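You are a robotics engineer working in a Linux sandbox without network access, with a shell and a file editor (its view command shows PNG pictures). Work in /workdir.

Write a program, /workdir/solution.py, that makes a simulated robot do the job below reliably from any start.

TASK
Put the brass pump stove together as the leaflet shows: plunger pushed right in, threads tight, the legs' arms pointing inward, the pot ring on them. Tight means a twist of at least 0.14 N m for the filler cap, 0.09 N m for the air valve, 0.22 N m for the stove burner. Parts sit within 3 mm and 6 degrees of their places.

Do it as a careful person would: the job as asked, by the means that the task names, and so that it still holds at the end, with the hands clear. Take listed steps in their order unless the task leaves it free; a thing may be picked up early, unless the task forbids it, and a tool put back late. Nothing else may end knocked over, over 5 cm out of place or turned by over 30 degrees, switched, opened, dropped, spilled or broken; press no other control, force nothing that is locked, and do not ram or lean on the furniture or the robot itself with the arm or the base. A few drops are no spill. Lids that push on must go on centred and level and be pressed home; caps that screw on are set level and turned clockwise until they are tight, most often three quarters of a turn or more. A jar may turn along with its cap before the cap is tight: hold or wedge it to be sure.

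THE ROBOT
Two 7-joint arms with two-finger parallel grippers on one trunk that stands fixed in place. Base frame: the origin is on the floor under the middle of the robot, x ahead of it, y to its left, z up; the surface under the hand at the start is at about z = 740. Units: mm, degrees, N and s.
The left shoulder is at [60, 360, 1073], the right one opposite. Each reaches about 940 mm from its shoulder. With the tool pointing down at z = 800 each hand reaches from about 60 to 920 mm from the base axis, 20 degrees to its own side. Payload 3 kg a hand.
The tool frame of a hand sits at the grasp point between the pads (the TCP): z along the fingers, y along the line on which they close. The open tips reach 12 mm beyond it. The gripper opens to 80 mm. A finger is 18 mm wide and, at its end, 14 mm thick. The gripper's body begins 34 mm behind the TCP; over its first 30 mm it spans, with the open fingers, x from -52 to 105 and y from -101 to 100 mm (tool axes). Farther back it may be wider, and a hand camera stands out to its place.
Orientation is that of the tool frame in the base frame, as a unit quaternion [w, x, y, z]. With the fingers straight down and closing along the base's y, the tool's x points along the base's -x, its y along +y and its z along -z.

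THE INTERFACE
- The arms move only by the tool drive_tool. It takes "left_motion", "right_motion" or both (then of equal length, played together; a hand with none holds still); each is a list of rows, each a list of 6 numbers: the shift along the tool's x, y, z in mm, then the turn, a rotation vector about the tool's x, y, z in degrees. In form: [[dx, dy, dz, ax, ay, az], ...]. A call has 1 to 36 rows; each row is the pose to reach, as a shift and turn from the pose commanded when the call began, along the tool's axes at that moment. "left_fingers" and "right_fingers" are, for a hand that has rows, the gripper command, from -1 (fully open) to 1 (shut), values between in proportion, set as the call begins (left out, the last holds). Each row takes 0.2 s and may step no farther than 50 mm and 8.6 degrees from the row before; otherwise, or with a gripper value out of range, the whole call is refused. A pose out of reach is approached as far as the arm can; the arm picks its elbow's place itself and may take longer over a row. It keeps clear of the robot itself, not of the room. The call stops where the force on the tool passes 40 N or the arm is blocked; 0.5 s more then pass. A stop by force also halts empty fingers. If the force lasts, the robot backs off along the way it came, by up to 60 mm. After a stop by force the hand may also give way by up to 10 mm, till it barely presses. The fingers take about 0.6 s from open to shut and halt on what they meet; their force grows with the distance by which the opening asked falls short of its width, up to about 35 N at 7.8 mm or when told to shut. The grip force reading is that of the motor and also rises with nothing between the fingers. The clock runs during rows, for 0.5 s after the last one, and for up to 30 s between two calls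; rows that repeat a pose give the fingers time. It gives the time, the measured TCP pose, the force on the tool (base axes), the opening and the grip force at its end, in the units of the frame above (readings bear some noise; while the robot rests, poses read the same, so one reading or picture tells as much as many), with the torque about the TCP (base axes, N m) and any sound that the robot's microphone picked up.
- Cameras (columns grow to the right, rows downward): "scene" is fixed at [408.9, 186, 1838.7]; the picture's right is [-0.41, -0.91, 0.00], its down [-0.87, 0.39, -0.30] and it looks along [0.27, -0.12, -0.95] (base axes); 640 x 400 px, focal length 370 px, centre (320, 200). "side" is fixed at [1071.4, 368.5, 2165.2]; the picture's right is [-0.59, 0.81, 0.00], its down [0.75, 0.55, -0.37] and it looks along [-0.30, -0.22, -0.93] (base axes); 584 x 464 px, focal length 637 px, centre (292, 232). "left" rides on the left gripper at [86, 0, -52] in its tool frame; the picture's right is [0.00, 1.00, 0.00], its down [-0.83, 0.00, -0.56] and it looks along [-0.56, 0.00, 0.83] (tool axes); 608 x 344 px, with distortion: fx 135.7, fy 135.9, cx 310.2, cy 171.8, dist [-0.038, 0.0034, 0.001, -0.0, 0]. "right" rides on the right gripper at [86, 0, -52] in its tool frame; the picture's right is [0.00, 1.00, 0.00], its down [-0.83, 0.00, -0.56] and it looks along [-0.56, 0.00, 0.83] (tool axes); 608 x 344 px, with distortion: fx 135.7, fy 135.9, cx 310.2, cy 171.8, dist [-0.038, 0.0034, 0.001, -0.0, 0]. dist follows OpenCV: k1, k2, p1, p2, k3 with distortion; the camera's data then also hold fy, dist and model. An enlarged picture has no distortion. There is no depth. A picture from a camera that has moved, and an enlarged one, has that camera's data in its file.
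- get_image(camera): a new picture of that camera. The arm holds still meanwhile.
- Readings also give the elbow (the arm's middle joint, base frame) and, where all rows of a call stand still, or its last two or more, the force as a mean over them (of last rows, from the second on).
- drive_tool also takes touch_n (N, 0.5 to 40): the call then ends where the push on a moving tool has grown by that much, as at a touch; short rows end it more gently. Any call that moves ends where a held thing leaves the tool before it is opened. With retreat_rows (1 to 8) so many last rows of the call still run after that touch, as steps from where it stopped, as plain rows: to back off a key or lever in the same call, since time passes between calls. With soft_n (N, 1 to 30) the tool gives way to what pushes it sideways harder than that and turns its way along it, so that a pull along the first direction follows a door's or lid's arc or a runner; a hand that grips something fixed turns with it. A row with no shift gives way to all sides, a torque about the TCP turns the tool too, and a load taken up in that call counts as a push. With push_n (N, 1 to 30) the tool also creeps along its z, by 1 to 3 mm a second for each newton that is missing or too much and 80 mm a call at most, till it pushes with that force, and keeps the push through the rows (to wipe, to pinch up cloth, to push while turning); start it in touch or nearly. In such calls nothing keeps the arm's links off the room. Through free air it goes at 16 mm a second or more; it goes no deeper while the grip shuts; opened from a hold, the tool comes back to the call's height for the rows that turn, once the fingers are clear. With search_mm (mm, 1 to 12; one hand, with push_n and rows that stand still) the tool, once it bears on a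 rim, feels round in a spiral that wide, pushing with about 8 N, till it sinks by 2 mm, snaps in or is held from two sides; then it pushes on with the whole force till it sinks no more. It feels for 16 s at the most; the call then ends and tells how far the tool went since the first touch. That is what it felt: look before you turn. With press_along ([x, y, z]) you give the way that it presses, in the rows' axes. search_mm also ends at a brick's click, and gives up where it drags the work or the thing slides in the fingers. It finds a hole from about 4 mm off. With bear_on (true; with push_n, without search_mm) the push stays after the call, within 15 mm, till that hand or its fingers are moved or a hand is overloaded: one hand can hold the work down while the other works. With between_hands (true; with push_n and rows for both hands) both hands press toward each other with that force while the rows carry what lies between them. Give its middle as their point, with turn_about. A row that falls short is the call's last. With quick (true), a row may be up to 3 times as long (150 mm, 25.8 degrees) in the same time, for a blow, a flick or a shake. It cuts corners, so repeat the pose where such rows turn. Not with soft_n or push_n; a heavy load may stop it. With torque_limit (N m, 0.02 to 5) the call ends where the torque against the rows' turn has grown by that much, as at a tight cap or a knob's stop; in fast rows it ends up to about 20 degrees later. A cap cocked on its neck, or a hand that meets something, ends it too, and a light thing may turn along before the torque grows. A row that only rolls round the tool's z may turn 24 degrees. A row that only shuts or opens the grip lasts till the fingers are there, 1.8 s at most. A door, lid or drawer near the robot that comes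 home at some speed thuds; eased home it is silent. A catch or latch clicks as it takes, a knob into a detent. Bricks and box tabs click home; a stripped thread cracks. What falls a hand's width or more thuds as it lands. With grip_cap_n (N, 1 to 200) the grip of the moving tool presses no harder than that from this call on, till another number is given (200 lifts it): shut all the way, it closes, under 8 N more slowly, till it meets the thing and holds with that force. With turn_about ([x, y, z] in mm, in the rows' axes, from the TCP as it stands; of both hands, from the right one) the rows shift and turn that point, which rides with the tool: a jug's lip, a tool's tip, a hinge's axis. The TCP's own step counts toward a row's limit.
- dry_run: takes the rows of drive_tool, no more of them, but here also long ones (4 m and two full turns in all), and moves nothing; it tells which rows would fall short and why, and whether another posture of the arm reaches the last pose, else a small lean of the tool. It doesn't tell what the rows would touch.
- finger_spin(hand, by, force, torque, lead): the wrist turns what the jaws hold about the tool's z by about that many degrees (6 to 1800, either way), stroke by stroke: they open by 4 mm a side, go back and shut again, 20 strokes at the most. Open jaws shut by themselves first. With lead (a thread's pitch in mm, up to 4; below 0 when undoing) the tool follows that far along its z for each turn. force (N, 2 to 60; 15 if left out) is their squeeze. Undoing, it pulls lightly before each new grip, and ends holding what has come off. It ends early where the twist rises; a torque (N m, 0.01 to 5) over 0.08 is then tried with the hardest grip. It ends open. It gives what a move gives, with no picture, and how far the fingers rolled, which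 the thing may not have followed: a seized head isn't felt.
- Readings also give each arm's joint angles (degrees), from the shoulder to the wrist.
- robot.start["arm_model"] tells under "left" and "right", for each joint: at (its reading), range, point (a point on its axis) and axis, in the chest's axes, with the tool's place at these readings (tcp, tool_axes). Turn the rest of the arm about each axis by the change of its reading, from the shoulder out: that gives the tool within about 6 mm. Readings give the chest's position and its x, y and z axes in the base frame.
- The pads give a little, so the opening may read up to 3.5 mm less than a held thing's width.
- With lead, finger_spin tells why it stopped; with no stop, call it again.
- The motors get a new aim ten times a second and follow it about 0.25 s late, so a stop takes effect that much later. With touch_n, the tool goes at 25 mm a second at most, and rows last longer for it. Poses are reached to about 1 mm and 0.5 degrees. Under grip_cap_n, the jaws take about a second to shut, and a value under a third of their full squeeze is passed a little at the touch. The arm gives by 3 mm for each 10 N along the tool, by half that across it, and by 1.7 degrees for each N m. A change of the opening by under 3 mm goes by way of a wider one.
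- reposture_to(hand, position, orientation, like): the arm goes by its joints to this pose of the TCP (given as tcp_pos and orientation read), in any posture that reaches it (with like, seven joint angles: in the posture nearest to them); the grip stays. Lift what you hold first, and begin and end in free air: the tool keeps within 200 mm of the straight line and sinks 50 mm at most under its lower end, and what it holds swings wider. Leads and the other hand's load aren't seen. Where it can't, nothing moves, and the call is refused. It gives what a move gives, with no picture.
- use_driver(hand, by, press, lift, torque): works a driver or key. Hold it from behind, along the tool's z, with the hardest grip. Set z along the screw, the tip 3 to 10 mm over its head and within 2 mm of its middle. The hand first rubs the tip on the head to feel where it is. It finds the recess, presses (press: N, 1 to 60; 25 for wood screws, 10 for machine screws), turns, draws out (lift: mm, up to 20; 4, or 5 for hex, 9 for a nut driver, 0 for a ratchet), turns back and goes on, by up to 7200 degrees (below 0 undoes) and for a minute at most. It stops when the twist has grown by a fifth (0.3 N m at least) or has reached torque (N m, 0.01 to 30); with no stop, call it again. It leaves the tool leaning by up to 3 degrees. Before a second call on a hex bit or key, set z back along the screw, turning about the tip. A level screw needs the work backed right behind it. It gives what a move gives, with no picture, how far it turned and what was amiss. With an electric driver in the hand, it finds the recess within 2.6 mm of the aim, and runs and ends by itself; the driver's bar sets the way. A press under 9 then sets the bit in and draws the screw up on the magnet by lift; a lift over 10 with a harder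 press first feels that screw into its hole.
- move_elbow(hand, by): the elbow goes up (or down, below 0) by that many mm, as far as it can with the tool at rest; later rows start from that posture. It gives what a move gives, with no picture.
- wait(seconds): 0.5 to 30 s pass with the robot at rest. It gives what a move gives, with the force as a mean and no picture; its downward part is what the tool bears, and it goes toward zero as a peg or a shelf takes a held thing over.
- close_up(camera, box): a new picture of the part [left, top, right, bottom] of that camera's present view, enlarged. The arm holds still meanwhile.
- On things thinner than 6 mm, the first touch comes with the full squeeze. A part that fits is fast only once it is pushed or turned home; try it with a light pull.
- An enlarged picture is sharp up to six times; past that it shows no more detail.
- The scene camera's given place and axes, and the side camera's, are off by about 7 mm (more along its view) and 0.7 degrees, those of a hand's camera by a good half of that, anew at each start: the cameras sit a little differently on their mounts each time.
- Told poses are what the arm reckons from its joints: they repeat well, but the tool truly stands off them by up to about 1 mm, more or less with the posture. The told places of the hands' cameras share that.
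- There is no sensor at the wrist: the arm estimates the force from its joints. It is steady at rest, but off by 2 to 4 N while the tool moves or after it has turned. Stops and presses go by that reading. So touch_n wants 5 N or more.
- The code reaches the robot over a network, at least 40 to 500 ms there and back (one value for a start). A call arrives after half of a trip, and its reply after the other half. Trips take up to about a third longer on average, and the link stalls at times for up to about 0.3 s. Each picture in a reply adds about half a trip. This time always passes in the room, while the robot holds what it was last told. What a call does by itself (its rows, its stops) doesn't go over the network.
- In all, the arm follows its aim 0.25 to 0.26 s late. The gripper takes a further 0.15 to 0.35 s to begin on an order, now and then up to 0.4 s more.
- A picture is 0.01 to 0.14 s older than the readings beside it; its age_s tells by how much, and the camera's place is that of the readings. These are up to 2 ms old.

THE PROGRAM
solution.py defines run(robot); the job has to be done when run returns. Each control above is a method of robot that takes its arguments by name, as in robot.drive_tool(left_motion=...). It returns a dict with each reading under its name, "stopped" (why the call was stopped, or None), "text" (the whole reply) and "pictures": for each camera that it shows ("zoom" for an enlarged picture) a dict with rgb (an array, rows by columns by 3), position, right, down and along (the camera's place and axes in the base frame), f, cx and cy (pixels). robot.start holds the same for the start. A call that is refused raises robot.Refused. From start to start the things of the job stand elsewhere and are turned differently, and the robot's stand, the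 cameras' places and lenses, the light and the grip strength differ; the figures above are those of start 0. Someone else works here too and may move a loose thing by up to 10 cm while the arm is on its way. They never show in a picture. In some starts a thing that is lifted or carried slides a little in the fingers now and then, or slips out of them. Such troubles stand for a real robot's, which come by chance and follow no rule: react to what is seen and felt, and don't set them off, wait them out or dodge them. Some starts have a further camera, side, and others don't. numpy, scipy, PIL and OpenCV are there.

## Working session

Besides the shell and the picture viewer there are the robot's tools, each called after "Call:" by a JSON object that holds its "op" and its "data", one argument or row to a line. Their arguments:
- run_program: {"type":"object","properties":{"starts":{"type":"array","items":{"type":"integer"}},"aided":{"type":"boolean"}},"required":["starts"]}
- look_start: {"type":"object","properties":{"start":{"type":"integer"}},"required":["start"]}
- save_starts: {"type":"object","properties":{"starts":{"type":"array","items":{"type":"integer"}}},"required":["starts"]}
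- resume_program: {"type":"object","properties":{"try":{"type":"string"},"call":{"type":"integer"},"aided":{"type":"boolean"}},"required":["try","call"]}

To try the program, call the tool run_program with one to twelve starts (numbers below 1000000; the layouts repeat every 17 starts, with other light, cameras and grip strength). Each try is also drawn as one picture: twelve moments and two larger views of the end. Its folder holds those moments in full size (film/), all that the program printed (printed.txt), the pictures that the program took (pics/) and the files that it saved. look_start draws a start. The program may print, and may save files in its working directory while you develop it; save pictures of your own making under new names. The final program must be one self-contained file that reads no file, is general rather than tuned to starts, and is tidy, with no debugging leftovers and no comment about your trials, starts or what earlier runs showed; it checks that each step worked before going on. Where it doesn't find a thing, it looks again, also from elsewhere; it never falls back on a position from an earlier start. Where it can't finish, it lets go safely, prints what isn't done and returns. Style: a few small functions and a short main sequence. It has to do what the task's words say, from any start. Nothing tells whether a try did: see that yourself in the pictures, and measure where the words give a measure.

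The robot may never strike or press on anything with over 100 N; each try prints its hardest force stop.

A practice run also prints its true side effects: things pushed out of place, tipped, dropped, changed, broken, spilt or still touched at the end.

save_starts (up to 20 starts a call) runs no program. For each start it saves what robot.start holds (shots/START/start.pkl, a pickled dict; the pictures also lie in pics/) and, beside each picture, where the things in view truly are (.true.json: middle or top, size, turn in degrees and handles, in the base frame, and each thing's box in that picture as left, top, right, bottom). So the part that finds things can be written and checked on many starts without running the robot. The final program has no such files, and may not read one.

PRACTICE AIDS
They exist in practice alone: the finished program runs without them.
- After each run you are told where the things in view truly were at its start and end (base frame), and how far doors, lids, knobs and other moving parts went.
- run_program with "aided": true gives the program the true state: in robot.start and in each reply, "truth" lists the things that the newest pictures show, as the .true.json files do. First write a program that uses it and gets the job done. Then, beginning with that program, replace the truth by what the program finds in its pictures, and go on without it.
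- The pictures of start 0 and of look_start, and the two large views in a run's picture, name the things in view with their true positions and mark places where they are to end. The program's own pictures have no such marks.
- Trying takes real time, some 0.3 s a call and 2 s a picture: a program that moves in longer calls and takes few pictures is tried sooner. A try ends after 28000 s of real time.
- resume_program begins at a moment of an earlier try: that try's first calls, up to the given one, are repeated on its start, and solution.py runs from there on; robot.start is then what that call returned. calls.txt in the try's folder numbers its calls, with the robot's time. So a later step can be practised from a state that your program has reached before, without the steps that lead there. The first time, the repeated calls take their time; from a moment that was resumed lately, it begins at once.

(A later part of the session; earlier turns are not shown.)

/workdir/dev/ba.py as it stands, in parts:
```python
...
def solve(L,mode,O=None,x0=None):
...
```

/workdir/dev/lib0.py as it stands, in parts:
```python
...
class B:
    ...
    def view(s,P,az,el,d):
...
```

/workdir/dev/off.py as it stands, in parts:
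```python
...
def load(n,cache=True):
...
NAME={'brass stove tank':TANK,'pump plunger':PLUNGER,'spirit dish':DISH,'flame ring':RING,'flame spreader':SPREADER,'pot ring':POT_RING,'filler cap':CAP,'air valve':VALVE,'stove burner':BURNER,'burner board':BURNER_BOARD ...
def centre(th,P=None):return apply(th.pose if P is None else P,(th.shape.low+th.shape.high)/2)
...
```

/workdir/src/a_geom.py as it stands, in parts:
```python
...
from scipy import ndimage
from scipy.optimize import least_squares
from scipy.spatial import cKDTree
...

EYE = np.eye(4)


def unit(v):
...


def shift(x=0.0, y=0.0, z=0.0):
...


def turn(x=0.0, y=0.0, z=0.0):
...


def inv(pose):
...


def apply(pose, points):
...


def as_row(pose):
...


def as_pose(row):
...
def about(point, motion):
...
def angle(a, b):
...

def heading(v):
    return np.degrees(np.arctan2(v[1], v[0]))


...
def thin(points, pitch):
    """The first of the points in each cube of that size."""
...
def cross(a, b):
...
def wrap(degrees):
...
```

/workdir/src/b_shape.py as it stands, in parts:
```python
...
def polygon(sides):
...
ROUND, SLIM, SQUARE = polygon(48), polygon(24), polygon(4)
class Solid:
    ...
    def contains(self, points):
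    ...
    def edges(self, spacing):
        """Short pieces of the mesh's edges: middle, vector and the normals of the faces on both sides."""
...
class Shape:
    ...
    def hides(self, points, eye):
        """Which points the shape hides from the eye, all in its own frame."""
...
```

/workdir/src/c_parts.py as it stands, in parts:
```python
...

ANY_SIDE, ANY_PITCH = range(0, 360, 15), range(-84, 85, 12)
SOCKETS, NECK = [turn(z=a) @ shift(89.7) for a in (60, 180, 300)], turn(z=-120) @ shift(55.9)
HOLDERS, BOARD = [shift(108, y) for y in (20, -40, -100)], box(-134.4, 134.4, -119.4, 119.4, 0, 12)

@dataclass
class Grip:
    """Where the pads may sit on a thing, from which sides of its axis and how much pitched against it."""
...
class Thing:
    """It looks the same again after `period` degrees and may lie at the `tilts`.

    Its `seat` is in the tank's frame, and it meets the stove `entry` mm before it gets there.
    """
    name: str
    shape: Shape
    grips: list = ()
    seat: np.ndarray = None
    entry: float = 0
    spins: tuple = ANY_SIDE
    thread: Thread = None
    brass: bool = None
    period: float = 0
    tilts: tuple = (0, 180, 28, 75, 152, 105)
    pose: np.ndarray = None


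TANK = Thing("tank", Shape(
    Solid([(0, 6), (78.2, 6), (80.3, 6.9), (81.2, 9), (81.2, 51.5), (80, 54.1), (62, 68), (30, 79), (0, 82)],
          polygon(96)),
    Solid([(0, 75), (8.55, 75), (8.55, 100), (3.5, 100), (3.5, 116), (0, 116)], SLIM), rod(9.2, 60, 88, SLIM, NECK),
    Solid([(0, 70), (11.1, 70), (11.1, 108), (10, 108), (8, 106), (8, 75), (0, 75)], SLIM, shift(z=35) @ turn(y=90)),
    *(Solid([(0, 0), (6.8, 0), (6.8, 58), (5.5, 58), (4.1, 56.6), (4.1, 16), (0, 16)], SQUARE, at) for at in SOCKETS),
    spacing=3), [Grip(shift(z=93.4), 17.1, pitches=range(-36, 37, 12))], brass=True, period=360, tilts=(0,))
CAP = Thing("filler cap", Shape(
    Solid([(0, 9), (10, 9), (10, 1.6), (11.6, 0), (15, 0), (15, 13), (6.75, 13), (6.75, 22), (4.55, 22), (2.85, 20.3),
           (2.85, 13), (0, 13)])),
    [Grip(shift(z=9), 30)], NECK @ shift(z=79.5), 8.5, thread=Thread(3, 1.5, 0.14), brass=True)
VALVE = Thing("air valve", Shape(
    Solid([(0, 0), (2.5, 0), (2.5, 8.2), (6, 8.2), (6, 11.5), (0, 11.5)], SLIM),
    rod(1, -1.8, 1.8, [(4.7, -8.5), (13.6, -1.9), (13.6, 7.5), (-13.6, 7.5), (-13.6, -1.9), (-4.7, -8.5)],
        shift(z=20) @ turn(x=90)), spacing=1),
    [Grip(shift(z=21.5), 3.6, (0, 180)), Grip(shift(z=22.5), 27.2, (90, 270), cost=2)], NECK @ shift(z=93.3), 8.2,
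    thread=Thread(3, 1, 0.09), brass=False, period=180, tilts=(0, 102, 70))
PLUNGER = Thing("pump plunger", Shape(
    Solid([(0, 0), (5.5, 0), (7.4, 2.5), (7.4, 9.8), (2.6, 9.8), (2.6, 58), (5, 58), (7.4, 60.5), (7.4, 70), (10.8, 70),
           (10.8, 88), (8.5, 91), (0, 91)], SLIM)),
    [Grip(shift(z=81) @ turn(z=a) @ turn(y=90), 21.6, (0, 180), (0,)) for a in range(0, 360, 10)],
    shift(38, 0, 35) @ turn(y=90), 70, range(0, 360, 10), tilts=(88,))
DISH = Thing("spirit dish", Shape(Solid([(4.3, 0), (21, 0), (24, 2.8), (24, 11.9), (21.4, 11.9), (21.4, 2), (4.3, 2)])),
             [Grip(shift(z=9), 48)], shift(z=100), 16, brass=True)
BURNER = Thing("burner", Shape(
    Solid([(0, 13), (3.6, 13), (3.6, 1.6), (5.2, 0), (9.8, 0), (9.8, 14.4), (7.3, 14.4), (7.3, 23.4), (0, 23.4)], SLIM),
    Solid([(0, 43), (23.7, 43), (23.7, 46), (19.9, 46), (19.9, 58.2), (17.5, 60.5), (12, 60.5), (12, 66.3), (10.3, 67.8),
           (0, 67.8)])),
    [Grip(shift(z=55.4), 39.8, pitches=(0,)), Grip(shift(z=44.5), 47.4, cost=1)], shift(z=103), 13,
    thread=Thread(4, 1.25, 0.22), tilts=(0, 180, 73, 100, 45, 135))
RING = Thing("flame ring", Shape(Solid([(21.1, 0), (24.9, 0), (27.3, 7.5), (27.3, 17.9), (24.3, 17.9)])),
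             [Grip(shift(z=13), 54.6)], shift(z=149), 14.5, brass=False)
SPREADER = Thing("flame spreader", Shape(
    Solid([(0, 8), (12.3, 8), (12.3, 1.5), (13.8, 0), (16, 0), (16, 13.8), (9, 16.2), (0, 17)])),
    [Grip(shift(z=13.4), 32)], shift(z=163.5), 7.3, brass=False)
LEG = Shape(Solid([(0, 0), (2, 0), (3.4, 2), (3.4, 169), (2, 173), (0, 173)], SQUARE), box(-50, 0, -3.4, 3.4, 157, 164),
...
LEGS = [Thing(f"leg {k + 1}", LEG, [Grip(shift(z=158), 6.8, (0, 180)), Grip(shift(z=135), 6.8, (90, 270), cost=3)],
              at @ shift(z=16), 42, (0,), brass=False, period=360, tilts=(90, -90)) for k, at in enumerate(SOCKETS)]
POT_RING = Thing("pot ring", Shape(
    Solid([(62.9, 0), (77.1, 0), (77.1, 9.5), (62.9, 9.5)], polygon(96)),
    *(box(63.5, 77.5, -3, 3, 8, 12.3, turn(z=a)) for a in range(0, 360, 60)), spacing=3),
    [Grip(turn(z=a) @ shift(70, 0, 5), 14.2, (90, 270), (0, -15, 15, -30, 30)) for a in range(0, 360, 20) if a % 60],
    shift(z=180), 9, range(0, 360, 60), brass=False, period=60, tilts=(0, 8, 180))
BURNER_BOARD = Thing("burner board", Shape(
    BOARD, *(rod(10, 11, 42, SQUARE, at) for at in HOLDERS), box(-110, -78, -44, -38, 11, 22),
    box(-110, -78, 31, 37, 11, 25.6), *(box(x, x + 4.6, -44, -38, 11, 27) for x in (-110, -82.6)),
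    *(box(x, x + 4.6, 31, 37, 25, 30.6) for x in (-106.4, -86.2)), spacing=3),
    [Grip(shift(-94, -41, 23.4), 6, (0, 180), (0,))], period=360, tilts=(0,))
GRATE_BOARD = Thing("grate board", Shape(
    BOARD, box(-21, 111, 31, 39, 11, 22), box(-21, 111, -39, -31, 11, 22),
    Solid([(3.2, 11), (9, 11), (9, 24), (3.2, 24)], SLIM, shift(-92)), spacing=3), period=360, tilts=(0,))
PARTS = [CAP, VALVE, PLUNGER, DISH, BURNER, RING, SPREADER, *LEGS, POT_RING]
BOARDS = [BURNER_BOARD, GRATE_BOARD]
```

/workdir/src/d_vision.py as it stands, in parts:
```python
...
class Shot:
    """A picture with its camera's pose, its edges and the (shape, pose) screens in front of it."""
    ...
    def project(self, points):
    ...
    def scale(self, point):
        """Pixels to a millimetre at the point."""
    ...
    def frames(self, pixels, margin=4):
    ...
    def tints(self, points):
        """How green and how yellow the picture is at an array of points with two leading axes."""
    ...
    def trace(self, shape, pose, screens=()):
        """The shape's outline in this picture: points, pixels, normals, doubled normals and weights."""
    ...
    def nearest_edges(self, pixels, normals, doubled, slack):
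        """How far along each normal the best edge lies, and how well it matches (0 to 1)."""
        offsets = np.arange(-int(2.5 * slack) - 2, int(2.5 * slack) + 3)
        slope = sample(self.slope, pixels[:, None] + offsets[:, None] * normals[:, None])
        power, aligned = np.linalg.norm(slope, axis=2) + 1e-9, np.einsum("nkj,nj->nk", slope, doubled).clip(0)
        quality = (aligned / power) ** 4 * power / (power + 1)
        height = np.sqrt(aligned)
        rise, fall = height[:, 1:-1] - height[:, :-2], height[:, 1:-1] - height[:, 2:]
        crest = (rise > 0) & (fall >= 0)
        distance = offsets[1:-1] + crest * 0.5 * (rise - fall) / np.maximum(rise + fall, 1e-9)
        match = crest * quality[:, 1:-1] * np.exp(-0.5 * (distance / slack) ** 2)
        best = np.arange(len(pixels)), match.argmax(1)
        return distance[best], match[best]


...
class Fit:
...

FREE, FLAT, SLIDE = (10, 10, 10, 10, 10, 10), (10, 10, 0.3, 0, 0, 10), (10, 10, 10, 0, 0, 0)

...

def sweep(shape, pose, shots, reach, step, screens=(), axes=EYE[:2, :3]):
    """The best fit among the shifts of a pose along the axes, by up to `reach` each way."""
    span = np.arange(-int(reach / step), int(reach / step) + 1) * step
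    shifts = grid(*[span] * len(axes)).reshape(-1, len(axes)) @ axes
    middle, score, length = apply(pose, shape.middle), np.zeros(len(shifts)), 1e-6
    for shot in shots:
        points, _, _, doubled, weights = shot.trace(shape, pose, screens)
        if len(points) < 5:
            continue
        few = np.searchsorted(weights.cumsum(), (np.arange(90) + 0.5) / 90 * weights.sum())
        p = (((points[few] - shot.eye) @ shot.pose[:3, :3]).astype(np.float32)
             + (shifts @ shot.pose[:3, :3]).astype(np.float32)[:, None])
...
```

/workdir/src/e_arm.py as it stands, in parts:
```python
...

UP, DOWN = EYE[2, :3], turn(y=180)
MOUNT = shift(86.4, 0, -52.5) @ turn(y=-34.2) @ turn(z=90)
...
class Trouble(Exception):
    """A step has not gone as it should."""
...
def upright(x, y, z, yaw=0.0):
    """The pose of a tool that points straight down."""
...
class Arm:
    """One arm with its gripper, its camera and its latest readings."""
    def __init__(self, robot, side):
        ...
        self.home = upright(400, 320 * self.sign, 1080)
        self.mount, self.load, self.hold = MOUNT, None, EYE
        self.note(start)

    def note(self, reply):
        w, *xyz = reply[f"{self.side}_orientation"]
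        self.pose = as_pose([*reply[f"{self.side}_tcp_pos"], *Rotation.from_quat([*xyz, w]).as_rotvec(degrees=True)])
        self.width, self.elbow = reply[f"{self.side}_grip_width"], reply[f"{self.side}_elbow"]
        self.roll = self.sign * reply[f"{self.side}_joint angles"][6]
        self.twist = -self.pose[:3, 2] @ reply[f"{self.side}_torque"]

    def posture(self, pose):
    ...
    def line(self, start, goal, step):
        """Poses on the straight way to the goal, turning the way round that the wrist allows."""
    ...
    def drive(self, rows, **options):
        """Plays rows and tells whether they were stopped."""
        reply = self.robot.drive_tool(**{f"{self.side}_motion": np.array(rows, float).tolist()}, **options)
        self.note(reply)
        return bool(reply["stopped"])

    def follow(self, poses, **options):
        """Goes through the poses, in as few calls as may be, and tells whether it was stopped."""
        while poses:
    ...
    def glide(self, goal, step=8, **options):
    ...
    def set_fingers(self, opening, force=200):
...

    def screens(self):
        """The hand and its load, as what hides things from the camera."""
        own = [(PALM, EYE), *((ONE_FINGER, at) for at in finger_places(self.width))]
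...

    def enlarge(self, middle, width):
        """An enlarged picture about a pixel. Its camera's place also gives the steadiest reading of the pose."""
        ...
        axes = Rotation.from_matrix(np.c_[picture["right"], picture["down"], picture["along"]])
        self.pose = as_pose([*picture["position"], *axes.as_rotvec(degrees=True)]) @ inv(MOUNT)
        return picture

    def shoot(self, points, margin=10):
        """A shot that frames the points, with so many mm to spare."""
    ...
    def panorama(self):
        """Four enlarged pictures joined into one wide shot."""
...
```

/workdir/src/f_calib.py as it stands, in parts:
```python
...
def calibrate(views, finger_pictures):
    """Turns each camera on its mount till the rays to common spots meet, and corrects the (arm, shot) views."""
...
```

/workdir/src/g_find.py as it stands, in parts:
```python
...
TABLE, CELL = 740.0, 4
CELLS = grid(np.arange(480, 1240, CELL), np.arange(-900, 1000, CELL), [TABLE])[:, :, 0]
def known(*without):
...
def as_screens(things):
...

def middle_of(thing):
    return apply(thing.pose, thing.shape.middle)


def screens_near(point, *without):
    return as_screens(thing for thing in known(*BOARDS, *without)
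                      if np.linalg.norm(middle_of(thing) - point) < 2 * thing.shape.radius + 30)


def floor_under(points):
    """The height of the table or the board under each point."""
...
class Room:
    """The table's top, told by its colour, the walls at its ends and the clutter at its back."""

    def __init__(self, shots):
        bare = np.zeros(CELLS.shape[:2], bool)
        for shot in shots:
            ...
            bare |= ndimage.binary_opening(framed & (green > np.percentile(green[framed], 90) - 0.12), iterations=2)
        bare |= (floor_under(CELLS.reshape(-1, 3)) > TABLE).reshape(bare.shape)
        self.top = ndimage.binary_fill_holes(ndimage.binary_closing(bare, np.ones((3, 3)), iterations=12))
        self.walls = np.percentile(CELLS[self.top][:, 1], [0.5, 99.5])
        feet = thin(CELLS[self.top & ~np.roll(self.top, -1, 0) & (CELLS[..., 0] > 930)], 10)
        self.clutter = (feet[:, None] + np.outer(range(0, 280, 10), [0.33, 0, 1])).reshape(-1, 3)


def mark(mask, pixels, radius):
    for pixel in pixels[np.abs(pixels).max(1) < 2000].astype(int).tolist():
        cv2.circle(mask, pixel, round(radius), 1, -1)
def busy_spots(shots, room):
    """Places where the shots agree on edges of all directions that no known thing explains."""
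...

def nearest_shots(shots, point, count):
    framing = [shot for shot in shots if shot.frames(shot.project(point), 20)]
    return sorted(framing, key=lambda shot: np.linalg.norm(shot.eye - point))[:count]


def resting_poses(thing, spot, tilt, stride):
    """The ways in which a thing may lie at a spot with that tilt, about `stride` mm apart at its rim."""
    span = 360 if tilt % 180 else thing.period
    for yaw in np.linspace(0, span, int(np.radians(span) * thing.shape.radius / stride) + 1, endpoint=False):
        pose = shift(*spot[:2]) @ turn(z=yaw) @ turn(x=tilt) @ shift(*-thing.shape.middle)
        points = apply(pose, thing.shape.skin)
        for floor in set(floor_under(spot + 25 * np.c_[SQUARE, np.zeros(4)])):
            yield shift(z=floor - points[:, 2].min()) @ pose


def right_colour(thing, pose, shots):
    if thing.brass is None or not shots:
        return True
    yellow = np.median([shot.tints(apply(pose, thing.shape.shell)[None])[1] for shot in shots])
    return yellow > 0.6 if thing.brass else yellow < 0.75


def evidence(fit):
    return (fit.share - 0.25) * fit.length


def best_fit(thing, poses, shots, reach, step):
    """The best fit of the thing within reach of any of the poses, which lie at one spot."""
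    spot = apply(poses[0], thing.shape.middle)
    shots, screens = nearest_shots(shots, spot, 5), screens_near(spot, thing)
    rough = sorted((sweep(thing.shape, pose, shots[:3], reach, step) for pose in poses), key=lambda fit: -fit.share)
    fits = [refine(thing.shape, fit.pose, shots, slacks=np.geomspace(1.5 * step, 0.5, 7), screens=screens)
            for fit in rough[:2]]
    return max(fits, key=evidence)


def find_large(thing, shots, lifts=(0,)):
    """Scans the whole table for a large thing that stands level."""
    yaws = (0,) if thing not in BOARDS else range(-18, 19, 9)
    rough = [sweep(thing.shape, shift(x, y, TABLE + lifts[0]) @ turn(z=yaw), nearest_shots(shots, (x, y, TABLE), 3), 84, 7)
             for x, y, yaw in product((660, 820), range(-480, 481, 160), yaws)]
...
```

```bash
cd /workdir && python3 - <<'E'
import re
def sub(f,a,b):
    s=open(f).read();assert a in s,(f,a);open(f,'w').write(s.replace(a,b))
sub('src/a_geom.py','from scipy.optimize','from scipy.linalg import block_diag\nfrom scipy.optimize')
sub('src/a_geom.py','EYE = np.eye(4)\n','EYE, AXES, UP = np.eye(4), np.eye(3), np.array([0.0, 0.0, 1.0])\n')
sub('src/a_geom.py','def heading(v):','def distance(a, b):\n    return np.linalg.norm(np.subtract(a, b), axis=-1)\n\n\ndef heading(v):')
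f='src/d_vision.py';s=open(f).read();a=s.index('FREE, FLAT, SLIDE =');b=s.index('def sweep(')
s=s[:a]+'''FREE, FLAT, SLIDE = 10 * np.eye(6), np.diag([10, 10, 0, 0, 0, 10]), 10 * np.eye(6)[:3]


def refine(shape, pose, shots, freedom=FREE, slacks=(2, 1.4, 1, 0.7, 0.5, 0.4, 0.4), screens=()):
    """Draws the outline onto the pictures' edges. The fit tells which share of its length lies on edges.

    Each row of `freedom` is a shift and turn by which the pose may well be off.
    """
    used = np.zeros(len(freedom))
    for slack in slacks:
        middle = apply(pose, shape.middle)
        matrix, pull, matched, length = 30 * np.eye(len(used)), -30 * used, 0.0, 1e-6
        for shot in shots:
            points, pixels, normals, doubled, weights = shot.trace(shape, pose, screens)
            if len(points) < 5:
                continue
            width = max(slack * shot.scale(middle), 0.9)
            offsets, match = shot.nearest_edges(pixels, normals, doubled, width)
            by_shift = 10 * np.einsum("nkj,nj->nk", shot.project(points[:, None] + AXES / 10) - pixels[:, None], normals)
            jacobian = np.c_[by_shift, np.radians(np.cross(points - middle, by_shift))] @ freedom.T / width
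            matrix += jacobian.T @ (jacobian * (weights * match)[:, None])
            pull += jacobian.T @ (weights * match * offsets / width)
            matched, length = matched + weights @ match, length + weights.sum()
        change = np.linalg.solve(matrix, pull)
        pose, used = about(middle, as_pose(change @ freedom)) @ pose, used + change
    return Fit(pose, matched / length, length)


'''+s[b:].replace('axes=EYE[:2, :3]','axes=AXES[:2]')
s=s.replace("        distance = offsets[1:-1] +","        offsets = offsets[1:-1] +").replace("(distance / slack)","(offsets / slack)").replace("return distance[best]","return offsets[best]")
open(f,'w').write(s)
f='src/c_parts.py'
sub(f,"[Grip(shift(z=9), 30)], NECK","round_grips(30, 9, 6.5), NECK")
sub(f,"[Grip(shift(z=9), 48)]","round_grips(48, 9, 3)")
sub(f,"[Grip(shift(z=13), 54.6)]","round_grips(54.6, 13, 9)")
sub(f,"[Grip(shift(z=13.4), 32)]","round_grips(32, 13.4, 6.5)")
sub(f,"[Grip(shift(z=81) @ turn(z=a) @ turn(y=90), 21.6, (0, 180), (0,)) for a in range(0, 360, 10)],\n    shift(38, 0, 35) @ turn(y=90), 70, range(0, 360, 10), tilts","[Grip(shift(z=81), 21.6, pitches=(90, -90))], shift(38, 0, 35) @ turn(y=90), 70, tilts")
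sub(f,"Grip(shift(z=44.5), 47.4, cost=1)], shift(z=103), 13,\n    thread","Grip(shift(z=44.5), 47.4, cost=1), Grip(shift(z=6) @ FLIP, 19)],\n    shift(z=103), 13, thread")
sub(f,"ANY_SIDE, ANY_PITCH = range(0, 360, 15), range(-84, 85, 12)","ANY_SIDE, ANY_PITCH, FLIP = range(0, 360, 15), range(-84, 85, 12), turn(x=180)")
sub(f,'''@dataclass
class Thread:''','''def round_grips(width, from_above, from_below):
    return [Grip(shift(z=from_above), width), Grip(shift(z=from_below) @ FLIP, width)]


@dataclass
class Thread:''')
sub(f,'''    pose: np.ndarray = None

''','''    pose: np.ndarray = None
    riders: tuple = ()

    @property
    def middle(self):
        return apply(self.pose, self.shape.middle)

    @property
    def points(self):
        return apply(self.pose, self.shape.shell)

    def move_to(self, pose):
        """Notes a new pose, for the thing and for all that rides on it."""
        for rider in self.riders:
            rider.pose = pose @ inv(self.pose) @ rider.pose
        self.pose = pose

''')
sub(f,"-44, -38, 11, 27)","-44, -38, 11, 27.8)")
f='src/e_arm.py'
sub(f,"UP, DOWN = EYE[2, :3], turn(y=180)","DOWN, PADS = turn(y=180), shift(z=3.6)")
sub(f,'''        self.mount, self.load, self.hold = MOUNT, None, EYE
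''','''        self.mount, self.other, self.load, self.hold, self.held_width = MOUNT, None, None, EYE, 0
''')
sub(f,'''        self.pose = as_pose([*reply[f"{self.side}_tcp_pos"], *Rotation.from_quat([*xyz, w]).as_rotvec(degrees=True)])
        self.width, self.elbow = reply[f"{self.side}_grip_width"], reply[f"{self.side}_elbow"]
        self.roll = self.sign * reply[f"{self.side}_joint angles"][6]
        self.twist = -self.pose[:3, 2] @ reply[f"{self.side}_torque"]
''','''        self.note_pose(as_pose([*reply[f"{self.side}_tcp_pos"], *Rotation.from_quat([*xyz, w]).as_rotvec(degrees=True)]))
        self.width, self.twist = reply[f"{self.side}_grip_width"], -self.pose[:3, 2] @ reply[f"{self.side}_torque"]

    def note_pose(self, pose):
        self.pose = pose
        if self.load:
            self.load.move_to(pose @ self.hold)
''')
sub(f,'''        self.pose = as_pose([*picture["position"], *axes.as_rotvec(degrees=True)]) @ inv(MOUNT)''','''        self.note_pose(as_pose([*picture["position"], *axes.as_rotvec(degrees=True)]) @ inv(MOUNT))''')
sub(f,'''        self.note(reply)
        return bool''','''        self.note(reply)
        if self.load and self.width < max(self.held_width - 5, self.held_width / 2):
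            lost, self.load = self.load, None
            raise Trouble(f"the {lost.name} has slipped out of the fingers")
        return bool''')
sub(f,'"""The hand and its load, as what','"""The hand, as what')
f='src/g_find.py';s=open(f).read()
s=s.replace('''def middle_of(thing):
    return apply(thing.pose, thing.shape.middle)


''','').replace("np.linalg.norm(middle_of(thing) - point)","distance(thing.middle, point)")
s=s.replace("    def __init__(self, shots):\n        bare =","    def __init__(self, arms, shots):\n        self.arms, bare = arms,").replace("        bare |= (floor_under(CELLS.reshape(-1, 3)) > TABLE).reshape(bare.shape)\n","")
s=s.replace('"""The table\'s top, told','"""The arms, the table\'s top, told')
s=s.replace('''.reshape(-1, 3)


def mark(''','''.reshape(-1, 3)
        self.inward = ndimage.distance_transform_edt(self.top) * CELL

    def from_edge(self, points):
        """How far the points lie inside the table's free top."""
        return ndimage.map_coordinates(self.inward, ((points - CELLS[0, 0]) / CELL).T[:2], order=1)


def mark(''')
s=s[:s.index('def nearest_shots(')]+'''def nearest_shots(shots, point, count):
    framing = [shot for shot in shots if shot.frames(shot.project(point), 20)]
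    return sorted(framing, key=lambda shot: distance(shot.eye, point))[:count]


def outline_spots(thing, shots):
    """The two places on the whole table where the outline of a large, level thing fits best."""
    spots, poses = [], [shift(x, y, TABLE + 12 * (thing is POT_RING)) @ turn(z=yaw) for x, y, yaw in
                        product((660, 820), range(-480, 481, 160), range(-27, 28, 9) if thing in BOARDS else [0])]
    fits = [sweep(thing.shape, pose, nearest_shots(shots, pose[:3, 3], 3), 84, 7) for pose in poses]
    for fit in sorted(fits, key=lambda fit: -fit.share * np.sqrt(fit.length)):
        if all(distance(fit.pose[:3, 3], spot) > 100 for spot in spots):
            spots.append(fit.pose[:3, 3])
    return spots[:2]


def resting_poses(thing, spot, tilt):
    """The ways in which a thing may lie at a spot with that tilt."""
    span, radius = 360 if tilt % 180 else thing.period, thing.shape.radius
    lying = turn(x=tilt) @ shift(*-thing.shape.middle)
    lowest = apply(lying, thing.shape.skin)[:, 2].min()
    yaws = np.linspace(0, span, int(np.radians(span) * radius / (8 + radius / 25)) + 1, endpoint=False)
    floors = set(floor_under(spot + 25 * np.c_[SQUARE, np.zeros(4)])) | ({TABLE + 22} if thing is POT_RING else set())
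    return [shift(*spot[:2], floor - lowest) @ turn(z=yaw) @ lying for yaw, floor in product(yaws, floors)]


def plausible(thing, pose, shots):
    """Whether a thing at that pose is above the table, not where another is, and of the right colour."""
    middle, points = apply(pose, thing.shape.middle), apply(pose, thing.shape.shell)
    taken = any(distance(middle[:2], other.middle[:2]) < 0.6 * min(thing.shape.radius, other.shape.radius)
                for other in known(thing, TANK, POT_RING, *TANK.riders, *LEGS, *BOARDS))
    if points[:, 2].min() < TABLE - 5 or taken and thing in PARTS:
        return False
    yellow = np.median([shot.tints(points[None])[1] for shot in shots])
    return thing.brass is None or (yellow > 0.55 if thing.brass else yellow < 0.8)


def best_fits(thing, poses, shots, reach, step, count=3):
    """Fits of the thing that start from the most promising shifts of the poses."""
    def around(pose, most):
        return nearest_shots(shots, apply(pose, thing.shape.middle), most)

    fits, rough = [], [sweep(thing.shape, pose, around(pose, 3), reach, step) for pose in poses]
    for start in sorted(rough, key=lambda fit: -fit.share)[:count]:
        near, screens = around(start.pose, 5), screens_near(apply(start.pose, thing.shape.middle), thing)
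        fit = refine(thing.shape, start.pose, near, FREE, np.geomspace(1.5 * step, 0.45, 8), screens)
        if fit.length > 2 * thing.shape.radius and plausible(thing, fit.pose, near):
            fits.append(fit)
    return fits


def candidates(room, thing, shots):
    """Where wide shots seem to show the thing, the likeliest first."""
    if thing in (TANK, POT_RING, *BOARDS):
        spots, reach, step = outline_spots(thing, shots), 20, 4
    else:
        spots, reach, step = busy_spots(shots, room)[:12], thing.shape.radius + 6, max(2.2, thing.shape.radius / 20)
    fits = []
    for tilt in thing.tilts:
        if all(fit.share < 0.48 for fit in fits):
            fits += best_fits(thing, [p for spot in spots for p in resting_poses(thing, spot, tilt)], shots, reach, step)
    return sorted(fits, key=lambda fit: -fit.share)


def settled(thing, pose):
    """The pose set level on what lies under it, if it is nearly so."""
    axis = pose[:3, 2] * np.sign(pose[2, 2])
    level = about(apply(pose, thing.shape.middle), turn(*unit(cross(axis, UP)) * angle(axis, UP))) @ pose
    points = apply(level, thing.shape.skin)
    drop = min(points[:, 2].min() - np.unique(floor_under(points)) if thing not in BOARDS else [level[2, 3] - TABLE], key=abs)
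    nearly = np.radians(angle(axis, UP)) < 0.02 + 1.6 / thing.shape.radius and abs(drop) < 3
    return shift(z=-drop) @ level if nearly else pose


def find_boards(shots):
    """Tells the two boards apart by which way round they fit better."""
    def fit_at(board, spot):
        fits = best_fits(board, resting_poses(board, spot, 0), shots, 20, 4)
        return max(fits, key=lambda fit: fit.share, default=Fit(None, 0, 0))

    spots = outline_spots(GRATE_BOARD, shots)
    ways = [list(map(fit_at, BOARDS, order)) for order in (spots, spots[::-1])]
    for board, fit in zip(BOARDS, max(ways, key=lambda fits: sum(fit.share for fit in fits))):
        board.pose = settled(board, fit.pose) if fit.share > 0.25 else None


'''
open(f,'w').write(s)
E
cat > src/h_plan.py <<'E'
# ---------------------------------------------------------------- planning

BODY = np.array([[(-26, 0, -70), (26, 107, -31)], [(-36, 0, -144), (36, 107, -66)], [(-55, 0, -100), (109, 25, -31)]])
FOREARM = np.array([(0, 25, 0), (-80, 15, 0), (-160, 15, 0), (-240, 0, 0), (-320, 0, 0)])
STAND_OFF = 45


def hand_boxes(width, opening, margin):
    """Lower and upper corners, in the tool's x, |y| and z, of the boxes in which the hand and its fingers move."""
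    inner, outer = width / 2, opening / 2
    fingers = [[(-9, inner, -6), (9, outer + 14.5, 12 - margin)], [(-10, inner + 8, -15), (10, outer + 22, -6)],
               [(-10, inner + 13, -34), (10, outer + 30, -15)]]
    return np.r_[fingers, BODY] + [[-margin], [margin]]


def any_within(boxes, points):
    x, y, z = points.T
    near = (z < boxes[:, 1, 2].max()) & (np.abs(y) < boxes[:, 1, 1].max()) & (np.abs(x - 27) < 110)
    folded = np.c_[x[near], np.abs(y[near]), z[near]][:, None]
    return ((folded >= boxes[:, 0]) & (folded <= boxes[:, 1])).all(2).any()


class Obstacles:
    """All that an arm has to keep clear of, but for the things named."""

    def __init__(self, room, arm, *without):
        clouds = [apply(pose, shape.skin) for shape, pose in as_screens(known(*without)) + arm.other.screens()]
        points = np.concatenate([room.clutter, *clouds])
        self.points = points[np.argsort(points[:, 2])]
        self.tree, self.walls, self.arm = cKDTree(points), room.walls, arm

    def admit(self, pose, boxes):
        posture = self.arm.posture(pose)
        corners = apply(pose, [(x, sign * high[1], z) for low, high in boxes
                               for x, sign, z in product((low[0], high[0]), (1, -1), (low[2], high[2]))])
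        balls = np.r_[apply(pose, [(0, 0, -165), (0, 0, -215)]), apply(posture.forearm, FOREARM)]
        radii, lowest = np.array([58, 58, 80, 72, 72, 72, 72]), corners[:, 2].min()
        across = np.r_[corners[:, 1], balls[:, 1] - radii, balls[:, 1] + radii]
        high_enough = self.points[np.searchsorted(self.points[:, 2], max(lowest, TABLE + 3)):]
        return (np.isfinite(posture.strain) and min(lowest, (balls[:, 2] - radii).min()) > TABLE
                and self.walls[0] < across.min() and across.max() < self.walls[1]
                and not any_within(boxes, apply(inv(pose), high_enough))
                and (self.tree.query(balls, distance_upper_bound=81)[0] > radii).all())

    def clear_of(self, points, margin):
        return self.tree.query(points, distance_upper_bound=margin)[0].min() >= margin


@dataclass
class Goal:
    """A pose for a thing, to be come at from `way` mm back along its own axis."""
    pose: np.ndarray
    way: float = 6
    cost: float = 0

    def hover(self):
        return shift(z=25) @ self.pose @ shift(z=self.way) if self.way else self.pose


@dataclass
class Grasp:
    """The tool's pose in the frame of the thing that it takes."""
    arm: Arm
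    at: np.ndarray
    width: float
    cost: float
    opening: float = 80


def ways_in(pose):
    """Poses through which the hand passes to and from a pose."""
    off = pose @ shift(z=-STAND_OFF)
    return [pose, off, pose @ shift(z=-20), *(shift(z=rise) @ p for rise in (35, 80, 130) for p in (pose, off))]


def awkwardness(arm, pose):
    posture = arm.posture(pose)
    crossing = max(-arm.sign * pose[1, 3] - 60, 0)
    return 4 * posture.strain + (angle(pose[:3, 2], -UP) / 30) ** 2 + (posture.roll / 150) ** 2 + (crossing / 70) ** 4


def grasps(thing, arms):
    """All grasps that the arms reach, the easiest first."""
    found = []
    for grip in thing.grips:
        for side, pitch in product(grip.sides, grip.pitches):
            at = grip.at @ turn(z=side) @ DOWN @ turn(y=pitch) @ inv(PADS)
            if (thing.pose @ at)[2, 2] < 0.2 and not any_within(hand_boxes(grip.width + 3, grip.width + 16, 0),
                                                                apply(inv(at), thing.shape.skin)):
                found += [Grasp(arm, at, grip.width, grip.cost + abs(pitch) / 12 + (pitch / 30) ** 2
                                + awkwardness(arm, thing.pose @ at)) for arm in arms]
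    return sorted((grasp for grasp in found if grasp.cost < 60), key=lambda grasp: grasp.cost)


def eased(grasp, thing, obstacles):
    """The grasp, made shallower or less open as far as its surroundings demand; None if that does not help."""
    for (spare, margin, cost), back in product(((16, 4, 0), (8, 1.5, 3)), (0, 1.5, 3, 4.5)):
        at, boxes = grasp.at @ shift(z=-back), hand_boxes(grasp.width, grasp.width + spare, margin)
        if all(obstacles.admit(pose, boxes) for pose in ways_in(thing.pose @ at)):
            return Grasp(grasp.arm, at, grasp.width, grasp.cost + cost + back / 3, grasp.width + spare)
    return None


def best_goal(grasp, thing, goals, obstacles, margin):
    """The cost and the easiest of the goals to which a grasp can bring the thing."""
    def cost(goal):
        pose = goal.pose @ grasp.at
        droop = cross(apply(goal.pose, thing.shape.middle) - pose[:3, 3], UP) @ pose[:3, 1]
        return goal.cost + awkwardness(grasp.arm, pose) + abs(droop) / 10

    boxes = hand_boxes(grasp.width, grasp.width + 12, margin)
    for total, goal in sorted(((cost(goal), goal) for goal in goals), key=lambda pair: pair[0]):
        poses = [goal.pose @ shift(z=way) @ grasp.at for way in np.linspace(0, goal.way, 4)]
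        if total < 40 and all(obstacles.admit(pose, boxes)
                              for pose in (*poses, goal.hover() @ grasp.at, *ways_in(poses[0])[1:5])):
            return total, goal
    return np.inf, None


def plan(room, thing, goals, arms, *without):
    """The easiest grasp that both takes the thing and brings it to one of the goals, or None."""
    obstacles = {arm: Obstacles(room, arm, thing, *without) for arm in arms}
    best, least, bound = None, np.inf, np.inf
    for raw in takewhile(lambda grasp: grasp.cost < bound, grasps(thing, arms)):
        grasp = eased(raw, thing, obstacles[raw.arm])
        total = grasp.cost + best_goal(grasp, thing, goals, obstacles[raw.arm], 3)[0] if grasp else np.inf
        if total < least:
            best, least, bound = grasp, total, min(total, grasp.cost + 2.5)
    return best


def route(room, arm, goal, step):
    """Poses that lead up, over all that is in the way, and down to the goal."""
    obstacles = Obstacles(room, arm, arm.load)

    def free(pose, margin):
        return (obstacles.admit(pose, hand_boxes(arm.width, arm.width, margin))
                and obstacles.admit(shift(z=-margin) @ pose, hand_boxes(arm.width, arm.width, margin))
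                and (not arm.load or obstacles.clear_of(apply(pose @ arm.hold, arm.load.shape.shell), margin)))

    for margin, rise in product((18, 6, 1), range(0, 331, 30)):
        height = min(arm.pose[2, 3], goal[2, 3]) + rise
        corners = [arm.pose, *(shift(z=max(height - pose[2, 3], 0)) @ pose for pose in (arm.pose, goal)), goal]
        if all(free(pose, margin * (k == 1)) for k in (1, 0, 2) for pose in arm.line(*corners[k:k + 2], 20)[:-1]):
            return [pose for a, b in zip(corners, corners[1:]) for pose in (*arm.line(a, b, step), b)]
    raise Trouble(f"there is no free way for the {arm.side} arm")


def travel(room, arm, goal):
    """Moves an arm through free air, with the other one out of its way."""
    if goal is not arm.home and not arm.other.load and distance(arm.other.pose[:3, 3], arm.other.home[:3, 3]) > 20:
        travel(room, arm.other, arm.other.home)
    if arm.follow(route(room, arm, goal, 14 if arm.load is TANK else 28 if arm.load else 42)):
        raise Trouble(f"the {arm.side} arm was stopped on its way")
    if np.abs(as_row(inv(goal) @ arm.pose)).max() > 10:
        raise Trouble(f"the {arm.side} arm fell short of its goal")


E
cat > src/i_look.py <<'E'
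# ---------------------------------------------------------------- looking

STATIONS = [(550, 110, -12, 0), (710, 130, -10, 12), (720, 350, 8, 12), (550, 360, 10, 0)]
OTHER_STATIONS = [(630, 20, 0, 5), (770, 20, -10, 20), (780, 240, 0, 15), (620, 250, 0, 0), (640, 390, 0, 5)]
ON_BURNER_BOARD = {PLUNGER: shift(-94, 39.5, 33) @ turn(x=90),
                   **{leg: at @ shift(0.5, 0, 12) @ turn(y=-2) for leg, at in zip(LEGS, HOLDERS)}}


def station(arm, x, y, yaw, lean):
    """The tool's pose that puts its camera high over a place on its own side."""
    return upright(x, arm.sign * y, TABLE + 340, arm.sign * yaw) @ turn(y=-lean) @ shift(*-MOUNT[:3, 3])


def survey(robot):
    """Looks over the table with both hands and calibrates their cameras. Gives the room and the wide shots."""
    arms, wide, far, fingers = [Arm(robot, "left"), Arm(robot, "right")], [], [], {}
    for arm, other in (arms, arms[::-1]):
        arm.other = other
        other.glide(other.home, 45)
        for place in STATIONS:
            arm.glide(station(arm, *place), 45)
            wide.append((arm, arm.panorama()))
            far.append((arm, Shot(arm.enlarge((310, 202), 220), arm.pose @ arm.mount)))
        fingers[arm] = arm.enlarge((310, 236), 180)
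    calibrate(wide + far, fingers)
    shots = [shot for _, shot in wide]
    return Room(arms, shots), shots


def viewpoints(room, arm, thing):
    """Two poses from which the hand's camera sees the thing well and from different sides."""
    obstacles, boxes, found = Obstacles(room, arm), hand_boxes(0, 80, 20), []
    for offset in product((-220, -150, -80, -10), (-150, -80, 0, 80, 150), (150, 210, 280)):
        eye = thing.middle + offset + UP * thing.shape.radius / 2
        pose = upright(*eye) @ shift(*-MOUNT[:3, 3])
        if offset[0] > -offset[2] and all(obstacles.admit(shift(z=z) @ pose, boxes) for z in (0, -20)):
            hidden = sum(shape.hides(apply(inv(at), thing.points), apply(inv(at), eye)).mean()
                         for shape, at in screens_near(thing.middle, thing))
            found.append((np.linalg.norm(offset) / 60 + 3 * arm.posture(pose).strain + 8 * hidden, unit(offset), pose))
    if len(found) < 2:
        raise Trouble(f"there is no view of the {thing.name}")
    pair = min(combinations(found, 2), key=lambda p: p[0][0] + p[1][0] + max(50 - angle(p[0][1], p[1][1]), 0) / 6)
    return sorted((pose for *_, pose in pair), key=lambda pose: distance(pose[:3, 3], arm.pose[:3, 3]))


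def inspect(room, thing):
    """Looks closely from two sides at where the thing should be, and notes how it lies if it is there."""
    arm, shots = min(room.arms, key=lambda arm: distance(arm.shoulder, thing.middle)), []
    reach, step = 16 + thing.shape.radius / 8, 1.2 + thing.shape.radius / 50
    arm.open_wide()
    for pose in viewpoints(room, arm, thing):
        travel(room, arm, pose)
        shots.append(arm.shoot(thing.points, reach + 8))
    fits = best_fits(thing, [shift(z=z) @ thing.pose for z in (0, -4, 4, -8, 8)], shots, reach, step, 1)
    for tilt in thing.tilts:
        fits += best_fits(thing, resting_poses(thing, thing.middle, tilt), shots, reach, step, 2)
    best = max(fits, key=lambda fit: fit.share, default=Fit(None, 0, 0))
    if best.share > 0.36:
        thing.move_to(settled(thing, best.pose))
    return best.share > 0.36


def locate(room, thing, shots):
    """Inspects the likeliest places in wide shots till the thing is found."""
    before, thing.pose, tried = thing.pose, None, []
    for fit in candidates(room, thing, shots):
        middle = apply(fit.pose, thing.shape.middle)
        if fit.share > 0.3 and len(tried) < 3 and all(distance(middle, other) > 12 for other in tried):
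            thing.pose = before
            thing.move_to(fit.pose)
            if inspect(room, thing):
                return True
            before, thing.pose, tried = thing.pose, None, [*tried, middle]
    thing.pose = before
    return False


def search(room, thing):
    """Looks for a thing from one station after another, beginning near where it last was."""
    last = np.array([700, 0, TABLE]) if thing.pose is None else thing.middle
    for places in (STATIONS, OTHER_STATIONS):
        views, shots = [(arm, station(arm, *place)) for arm in room.arms for place in places], []
        for arm, pose in sorted(views, key=lambda view: distance(view[1][:3, 3], last)):
            arm.open_wide()
            travel(room, arm, pose)
            shots.append(arm.panorama())
            if len(shots) in (3, len(views)) and locate(room, thing, shots):
                return
    raise Trouble(f"the {thing.name} is nowhere to be seen")


def find_all(room, shots):
    """Finds the boards, what their holders carry, and then all that is loose."""
    find_boards(shots)
    for thing, at in ON_BURNER_BOARD.items() if BURNER_BOARD.pose is not None else ():
        fit = refine(thing.shape, BURNER_BOARD.pose @ at, shots, np.diag([3, 3, 0, *[2 * (thing in LEGS)] * 2, 3]))
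        thing.pose = fit.pose if fit.share > 0.3 else None
    missed = [thing for thing in (TANK, *BOARDS, POT_RING, *LEGS, RING, DISH, BURNER, PLUNGER, SPREADER, CAP, VALVE)
              if thing.pose is None and not locate(room, thing, shots)]
    for thing in missed:
        search(room, thing)


def track(thing, shot, pivot, axis, slides, freedom):
    """Corrects the pose of a thing that may have turned about the axis and slid a little along two directions."""
    screens, stride = screens_near(thing.middle, thing), np.degrees(3.5 / thing.shape.radius)
    turns = [about(pivot, turn(*k * stride * axis)) for k in range(-5, 6) if k == 0 or axis.any()]
    rough = max((sweep(thing.shape, motion @ thing.pose, [shot], 10, 1.25, screens, slides) for motion in turns),
                key=lambda fit: fit.share)
    stay, jump = (refine(thing.shape, pose, [shot], freedom, screens=screens) for pose in (thing.pose, rough.pose))
    fit = jump if jump.share > stay.share + 0.03 else stay
    if fit.share < 0.3:
        raise Trouble(f"the {thing.name} is not where it was thought to be")
    thing.move_to(fit.pose)


def sight(arm, thing):
    """Corrects the pose of a thing at rest, or in the other hand, by one picture."""
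    shot = arm.shoot(thing.points)
    if thing is arm.other.load:
        track(thing, shot, thing.middle, arm.other.pose[:3, 1], shot.pose[:3, :2].T, 2 * np.eye(6))
        arm.other.hold = inv(arm.other.pose) @ thing.pose
    else:
        track(thing, shot, thing.middle, UP * bool(thing.period), AXES[:2], FLAT)


def sight_load(arm):
    """Corrects how the load sits in the hand: it may have sunk in the fingers or swung between them."""
    shot, across = arm.shoot(arm.load.points), arm.pose[:3, 1]
    freedom = block_diag([0.6 * cross(across, UP), 2 * across, 3 * UP], [*1.5 * AXES, 4 * across])
    track(arm.load, shot, (arm.pose @ PADS)[:3, 3], across, np.array([across, UP]), freedom)
    arm.hold = inv(arm.pose) @ arm.load.pose


E
cat > src/j_handle.py <<'E'
# ---------------------------------------------------------------- handling


def take(room, thing, grasp):
    """Brings the hand to the thing, looks once more, and shuts the fingers on it."""
    arm, planned = grasp.arm, thing.middle
    arm.set_fingers(max(grasp.opening, 0))
    travel(room, arm, thing.pose @ grasp.at @ shift(z=-STAND_OFF))
    sight(arm, thing)
    if distance(thing.middle, planned) > 4 and thing is not arm.other.load:
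        raise Trouble(f"the {thing.name} has moved")
    pose = thing.pose @ grasp.at
    near = pose @ shift(z=-28)
    arm.follow(arm.line(arm.pose, near, 5) + arm.line(near, pose, 4), touch_n=14)
    if distance(arm.pose[:3, 3], pose[:3, 3]) > 3:
        raise Trouble(f"the fingers met something beside the {thing.name}")
    arm.set_fingers(0)
    if abs(arm.width - grasp.width) > min(3.5, grasp.width / 2):
        arm.set_fingers(grasp.opening)
        raise Trouble(f"the fingers missed the {thing.name}")
    if thing is arm.other.load:
        let_go(arm.other)
    arm.load, arm.hold, arm.held_width = thing, inv(arm.pose) @ thing.pose, arm.width


def lift(arm):
    if arm.glide(shift(z=STAND_OFF) @ arm.pose, 6):
        raise Trouble(f"the {arm.load.name} does not come free")


def let_go(arm):
    arm.load = None
    arm.set_fingers(arm.width + 12)
    arm.glide(arm.pose @ shift(z=-STAND_OFF))


def carry(room, arm, goals):
    """Brings the load over the easiest of the goals, and tells which that is."""
    grasp = Grasp(arm, inv(arm.hold), arm.width, 0)
    goal = best_goal(grasp, arm.load, goals, Obstacles(room, arm, arm.load), 0)[1]
    if not goal:
        raise Trouble(f"the {arm.load.name} cannot be brought to its place as it is held")
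    travel(room, arm, goal.hover() @ grasp.at)
    return goal


def lower(arm, goal, depth=-2.5, touch=7):
    """Moves the load along its axis toward the goal till it touches. Tells how many mm it stays short of it."""
    near, end = (goal.pose @ shift(z=way) @ inv(arm.hold) for way in (goal.way, depth))
    arm.glide(near, 5, touch_n=15)
    arm.follow([near, near] + arm.line(near, end, 1.5), touch_n=touch)
    return (inv(goal.pose) @ arm.load.pose)[2, 3]


def meeting_goals(giver):
    """Poses in the air in which a part turns its top to the other hand."""
    return [Goal(shift(x, 0, TABLE + z) @ turn(x=90 * giver.sign) @ turn(z=spin), 0, z / 100 - x / 100)
            for x, z, spin in product((640, 590), (250, 320), ANY_SIDE)]


def fetch(room, thing, goals):
    """Gives an arm that holds the thing so that it can reach one of the goals, or None if it is hemmed in.

    A thing that lies upside down is passed from one hand to the other.
    """
    grasp = plan(room, thing, goals, room.arms)
    if not grasp and thing.pose[2, 2] < 0:
        giver = min(room.arms, key=lambda arm: distance(arm.shoulder, thing.middle))
        if first := plan(room, thing, meeting_goals(giver), [giver]):
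            take(room, thing, first)
            lift(giver)
            carry(room, giver, meeting_goals(giver))
            if not (grasp := plan(room, thing, goals, [giver.other])):
                raise Trouble(f"the other hand cannot take the {thing.name}")
    if grasp:
        take(room, thing, grasp)
        lift(grasp.arm)
    return grasp and grasp.arm


def free_goals(room, thing, shunned, stance=EYE):
    """Goals on level, roomy spots, away from the shunned points."""
    spots, radius = CELLS[::4, ::4].reshape(-1, 3), np.abs(apply(stance, thing.shape.skin)[:, :2]).max()
    floors = np.array([floor_under(spots + [*(radius + 12) * side, 0]) for side in polygon(12)])
    points = np.concatenate([shunned, *(other.points for other in known(thing, *BOARDS)),
                             *(board.points[board.points[:, 2] > TABLE + 14] for board in known(TANK, *PARTS))])
    space = np.minimum(cKDTree(points[:, :2]).query(spots[:, :2])[0] - 20, room.from_edge(spots)) - radius
    reach = np.min([distance(spots[:, :2], arm.shoulder[:2]) for arm in room.arms], 0)
    cost = 60 / space.clip(1, 80) + ((reach - 700).clip(0) / 50) ** 2 + distance(spots, thing.middle) / 200
    cost[(space < 10) | (np.ptp(floors, axis=0) > 0)] = np.inf
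    lowest = apply(stance, thing.shape.skin)[:, 2].min()
    return [Goal(shift(*spots[k, :2], floors[0, k] - lowest) @ turn(z=spin) @ stance, 6 * stance[2, 2], cost[k])
            for k in np.argsort(cost)[:24:4] if np.isfinite(cost[k]) for spin in range(0, 360, 45)]


def set_down(room, arm, goals):
    thing, goal = arm.load, carry(room, arm, goals)
    if thing is not TANK:
        sight_load(arm)
    lower(arm, goal, -4, 15 if thing is TANK else 6)
    let_go(arm)
    refind(room, thing)


def refind(room, thing):
    if thing.pose is None or not inspect(room, thing):
        search(room, thing)


def move(room, thing, goals):
    arm = fetch(room, thing, goals)
    if not arm:
        raise Trouble(f"the {thing.name} cannot be moved")
    set_down(room, arm, goals)


def drag_board(room, pose):
    """Slides the burner board to a pose by the plunger's empty cradle."""
    board = BURNER_BOARD
    board.riders = on_board(board)
    grasp = plan(room, board, [Goal(pose, 0)], room.arms)
    if not grasp:
        raise Trouble("the burner board cannot be taken hold of")
    take(room, board, grasp)
    grasp.arm.glide(pose @ inv(grasp.arm.hold), 4, touch_n=20)
    let_go(grasp.arm)
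    sight(grasp.arm, board)
    board.riders = ()


def on_board(board):
    return [part for part in known(TANK, *BOARDS) if part.points[:, 2].min() > TABLE + 8
            and BOARD.contains(apply(inv(board.pose), [part.middle]) * [1, 1, 0] + UP)[0]]


def board_aside(room, thing, goals):
    """The nearest free pose of the burner board at which its legs leave room to take the thing, or None."""
    board, home = BURNER_BOARD, BURNER_BOARD.pose
    board.riders = on_board(board)
    others = cKDTree(np.concatenate([other.points for other in known(board, *board.riders)]))
    slack, found = min(others.query(board.points)[0].min() - 2, 10), None
    for way in sorted(product(range(-90, 1, 30), range(-180, 181, 30), [0]), key=np.linalg.norm)[1:]:
        swept = np.concatenate([board.points + share * np.array(way) for share in (0.3, 0.6, 1)])
        if found is None and others.query(swept)[0].min() > slack and room.from_edge(swept).min() > 10:
            board.move_to(shift(*way) @ home)
            grasp = plan(room, thing, goals, room.arms)
            found = board.pose if grasp and grasp.opening > grasp.width + 10 else None
            board.move_to(home)
    board.riders = ()
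    return found


def make_way(room, thing, goals):
    """Moves aside what keeps the hands from the thing or from its place."""
    wanted = np.r_[thing.points, apply(goals[0].hover(), thing.shape.shell)]
    gaps = {other: distance(wanted, other.middle).min() for other in loose_parts() if other is not thing}
    for other in sorted(gaps, key=gaps.get):
        if gaps[other] < 160 and plan(room, thing, goals + meeting_goals(room.arms[0]) + meeting_goals(room.arms[1])
                                      if thing.pose[2, 2] < -0.5 else goals, room.arms, other):
            return move(room, other, free_goals(room, other, np.r_[widened(wanted, 60), stove_zone(TANK.pose)]))
    pose = board_aside(room, thing, goals) if PLUNGER in TANK.riders else None
    if pose is None:
        raise Trouble(f"no hand can get at the {thing.name}")
    drag_board(room, pose)


# ---------------------------------------------------------------- a good place for the tank


def loose_parts():
    return [part for part in (CAP, VALVE, DISH, BURNER, RING, SPREADER) if part in known(*TANK.riders)]


def widened(points, by):
    return (thin(points, 20)[:, None] + by * np.c_[polygon(8), np.zeros(8)]).reshape(-1, 3)


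def stove_zone(pose):
    """Points all over the room that the work on a tank at that pose needs."""
    return widened(apply(pose, np.r_[TANK.shape.shell, np.outer(range(120, 281, 20), [1, 0, 0])]), 45)


def in_the_way(pose):
    return [part for part in loose_parts() if distance(part.points[:, :2], pose[:2, 3]).min() < 108
            or distance(part.points[:, :2], apply(pose, (100, 0, 0))[:2]).min() < 35]


def tank_cost(room, pose, tall):
    """How awkward the job is with the tank at a pose, with those tall things about."""
    left, right = room.arms
    sockets = apply(pose, [at[:3, 3] for at in SOCKETS])
    far = np.array([distance(apply(pose, NECK[:3, 3])[:2], left.shoulder[:2]) - 700,
                    *(distance(pose[:2, 3], arm.shoulder[:2]) - 710 for arm in room.arms),
                    distance(sockets[:, :2], right.shoulder[:2]).max() - 750])
    pushes = [pose @ upright(x, 0, 43, 180) for x in (120, 200)]
    hemmed = any(any_within(hand_boxes(20, 34, 12), apply(inv(push), tall)) for push in pushes)
    strain = sum(min(right.posture(push).strain, 10) + max(push[1, 3] - 60, 0) / 100 for push in pushes)
    return ((far.clip(0) / 45) ** 2).sum() + 4 * strain + 20 * hemmed


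def tank_goals(room):
    """Goals at the best place for the tank, the best first; none if it is best left alone."""
    fixed = np.concatenate([thing.points for thing in known(TANK, *TANK.riders, *loose_parts())])
    tall, tree = fixed[fixed[:, 2] > TABLE + 16], cKDTree(fixed)
    best, least = [], tank_cost(room, TANK.pose, tall) - 2
    for x, y in product(range(640, 801, 20), range(-120, 141, 20)):
        poses = [shift(x, y, TABLE) @ turn(z=yaw) for yaw in ANY_SIDE]
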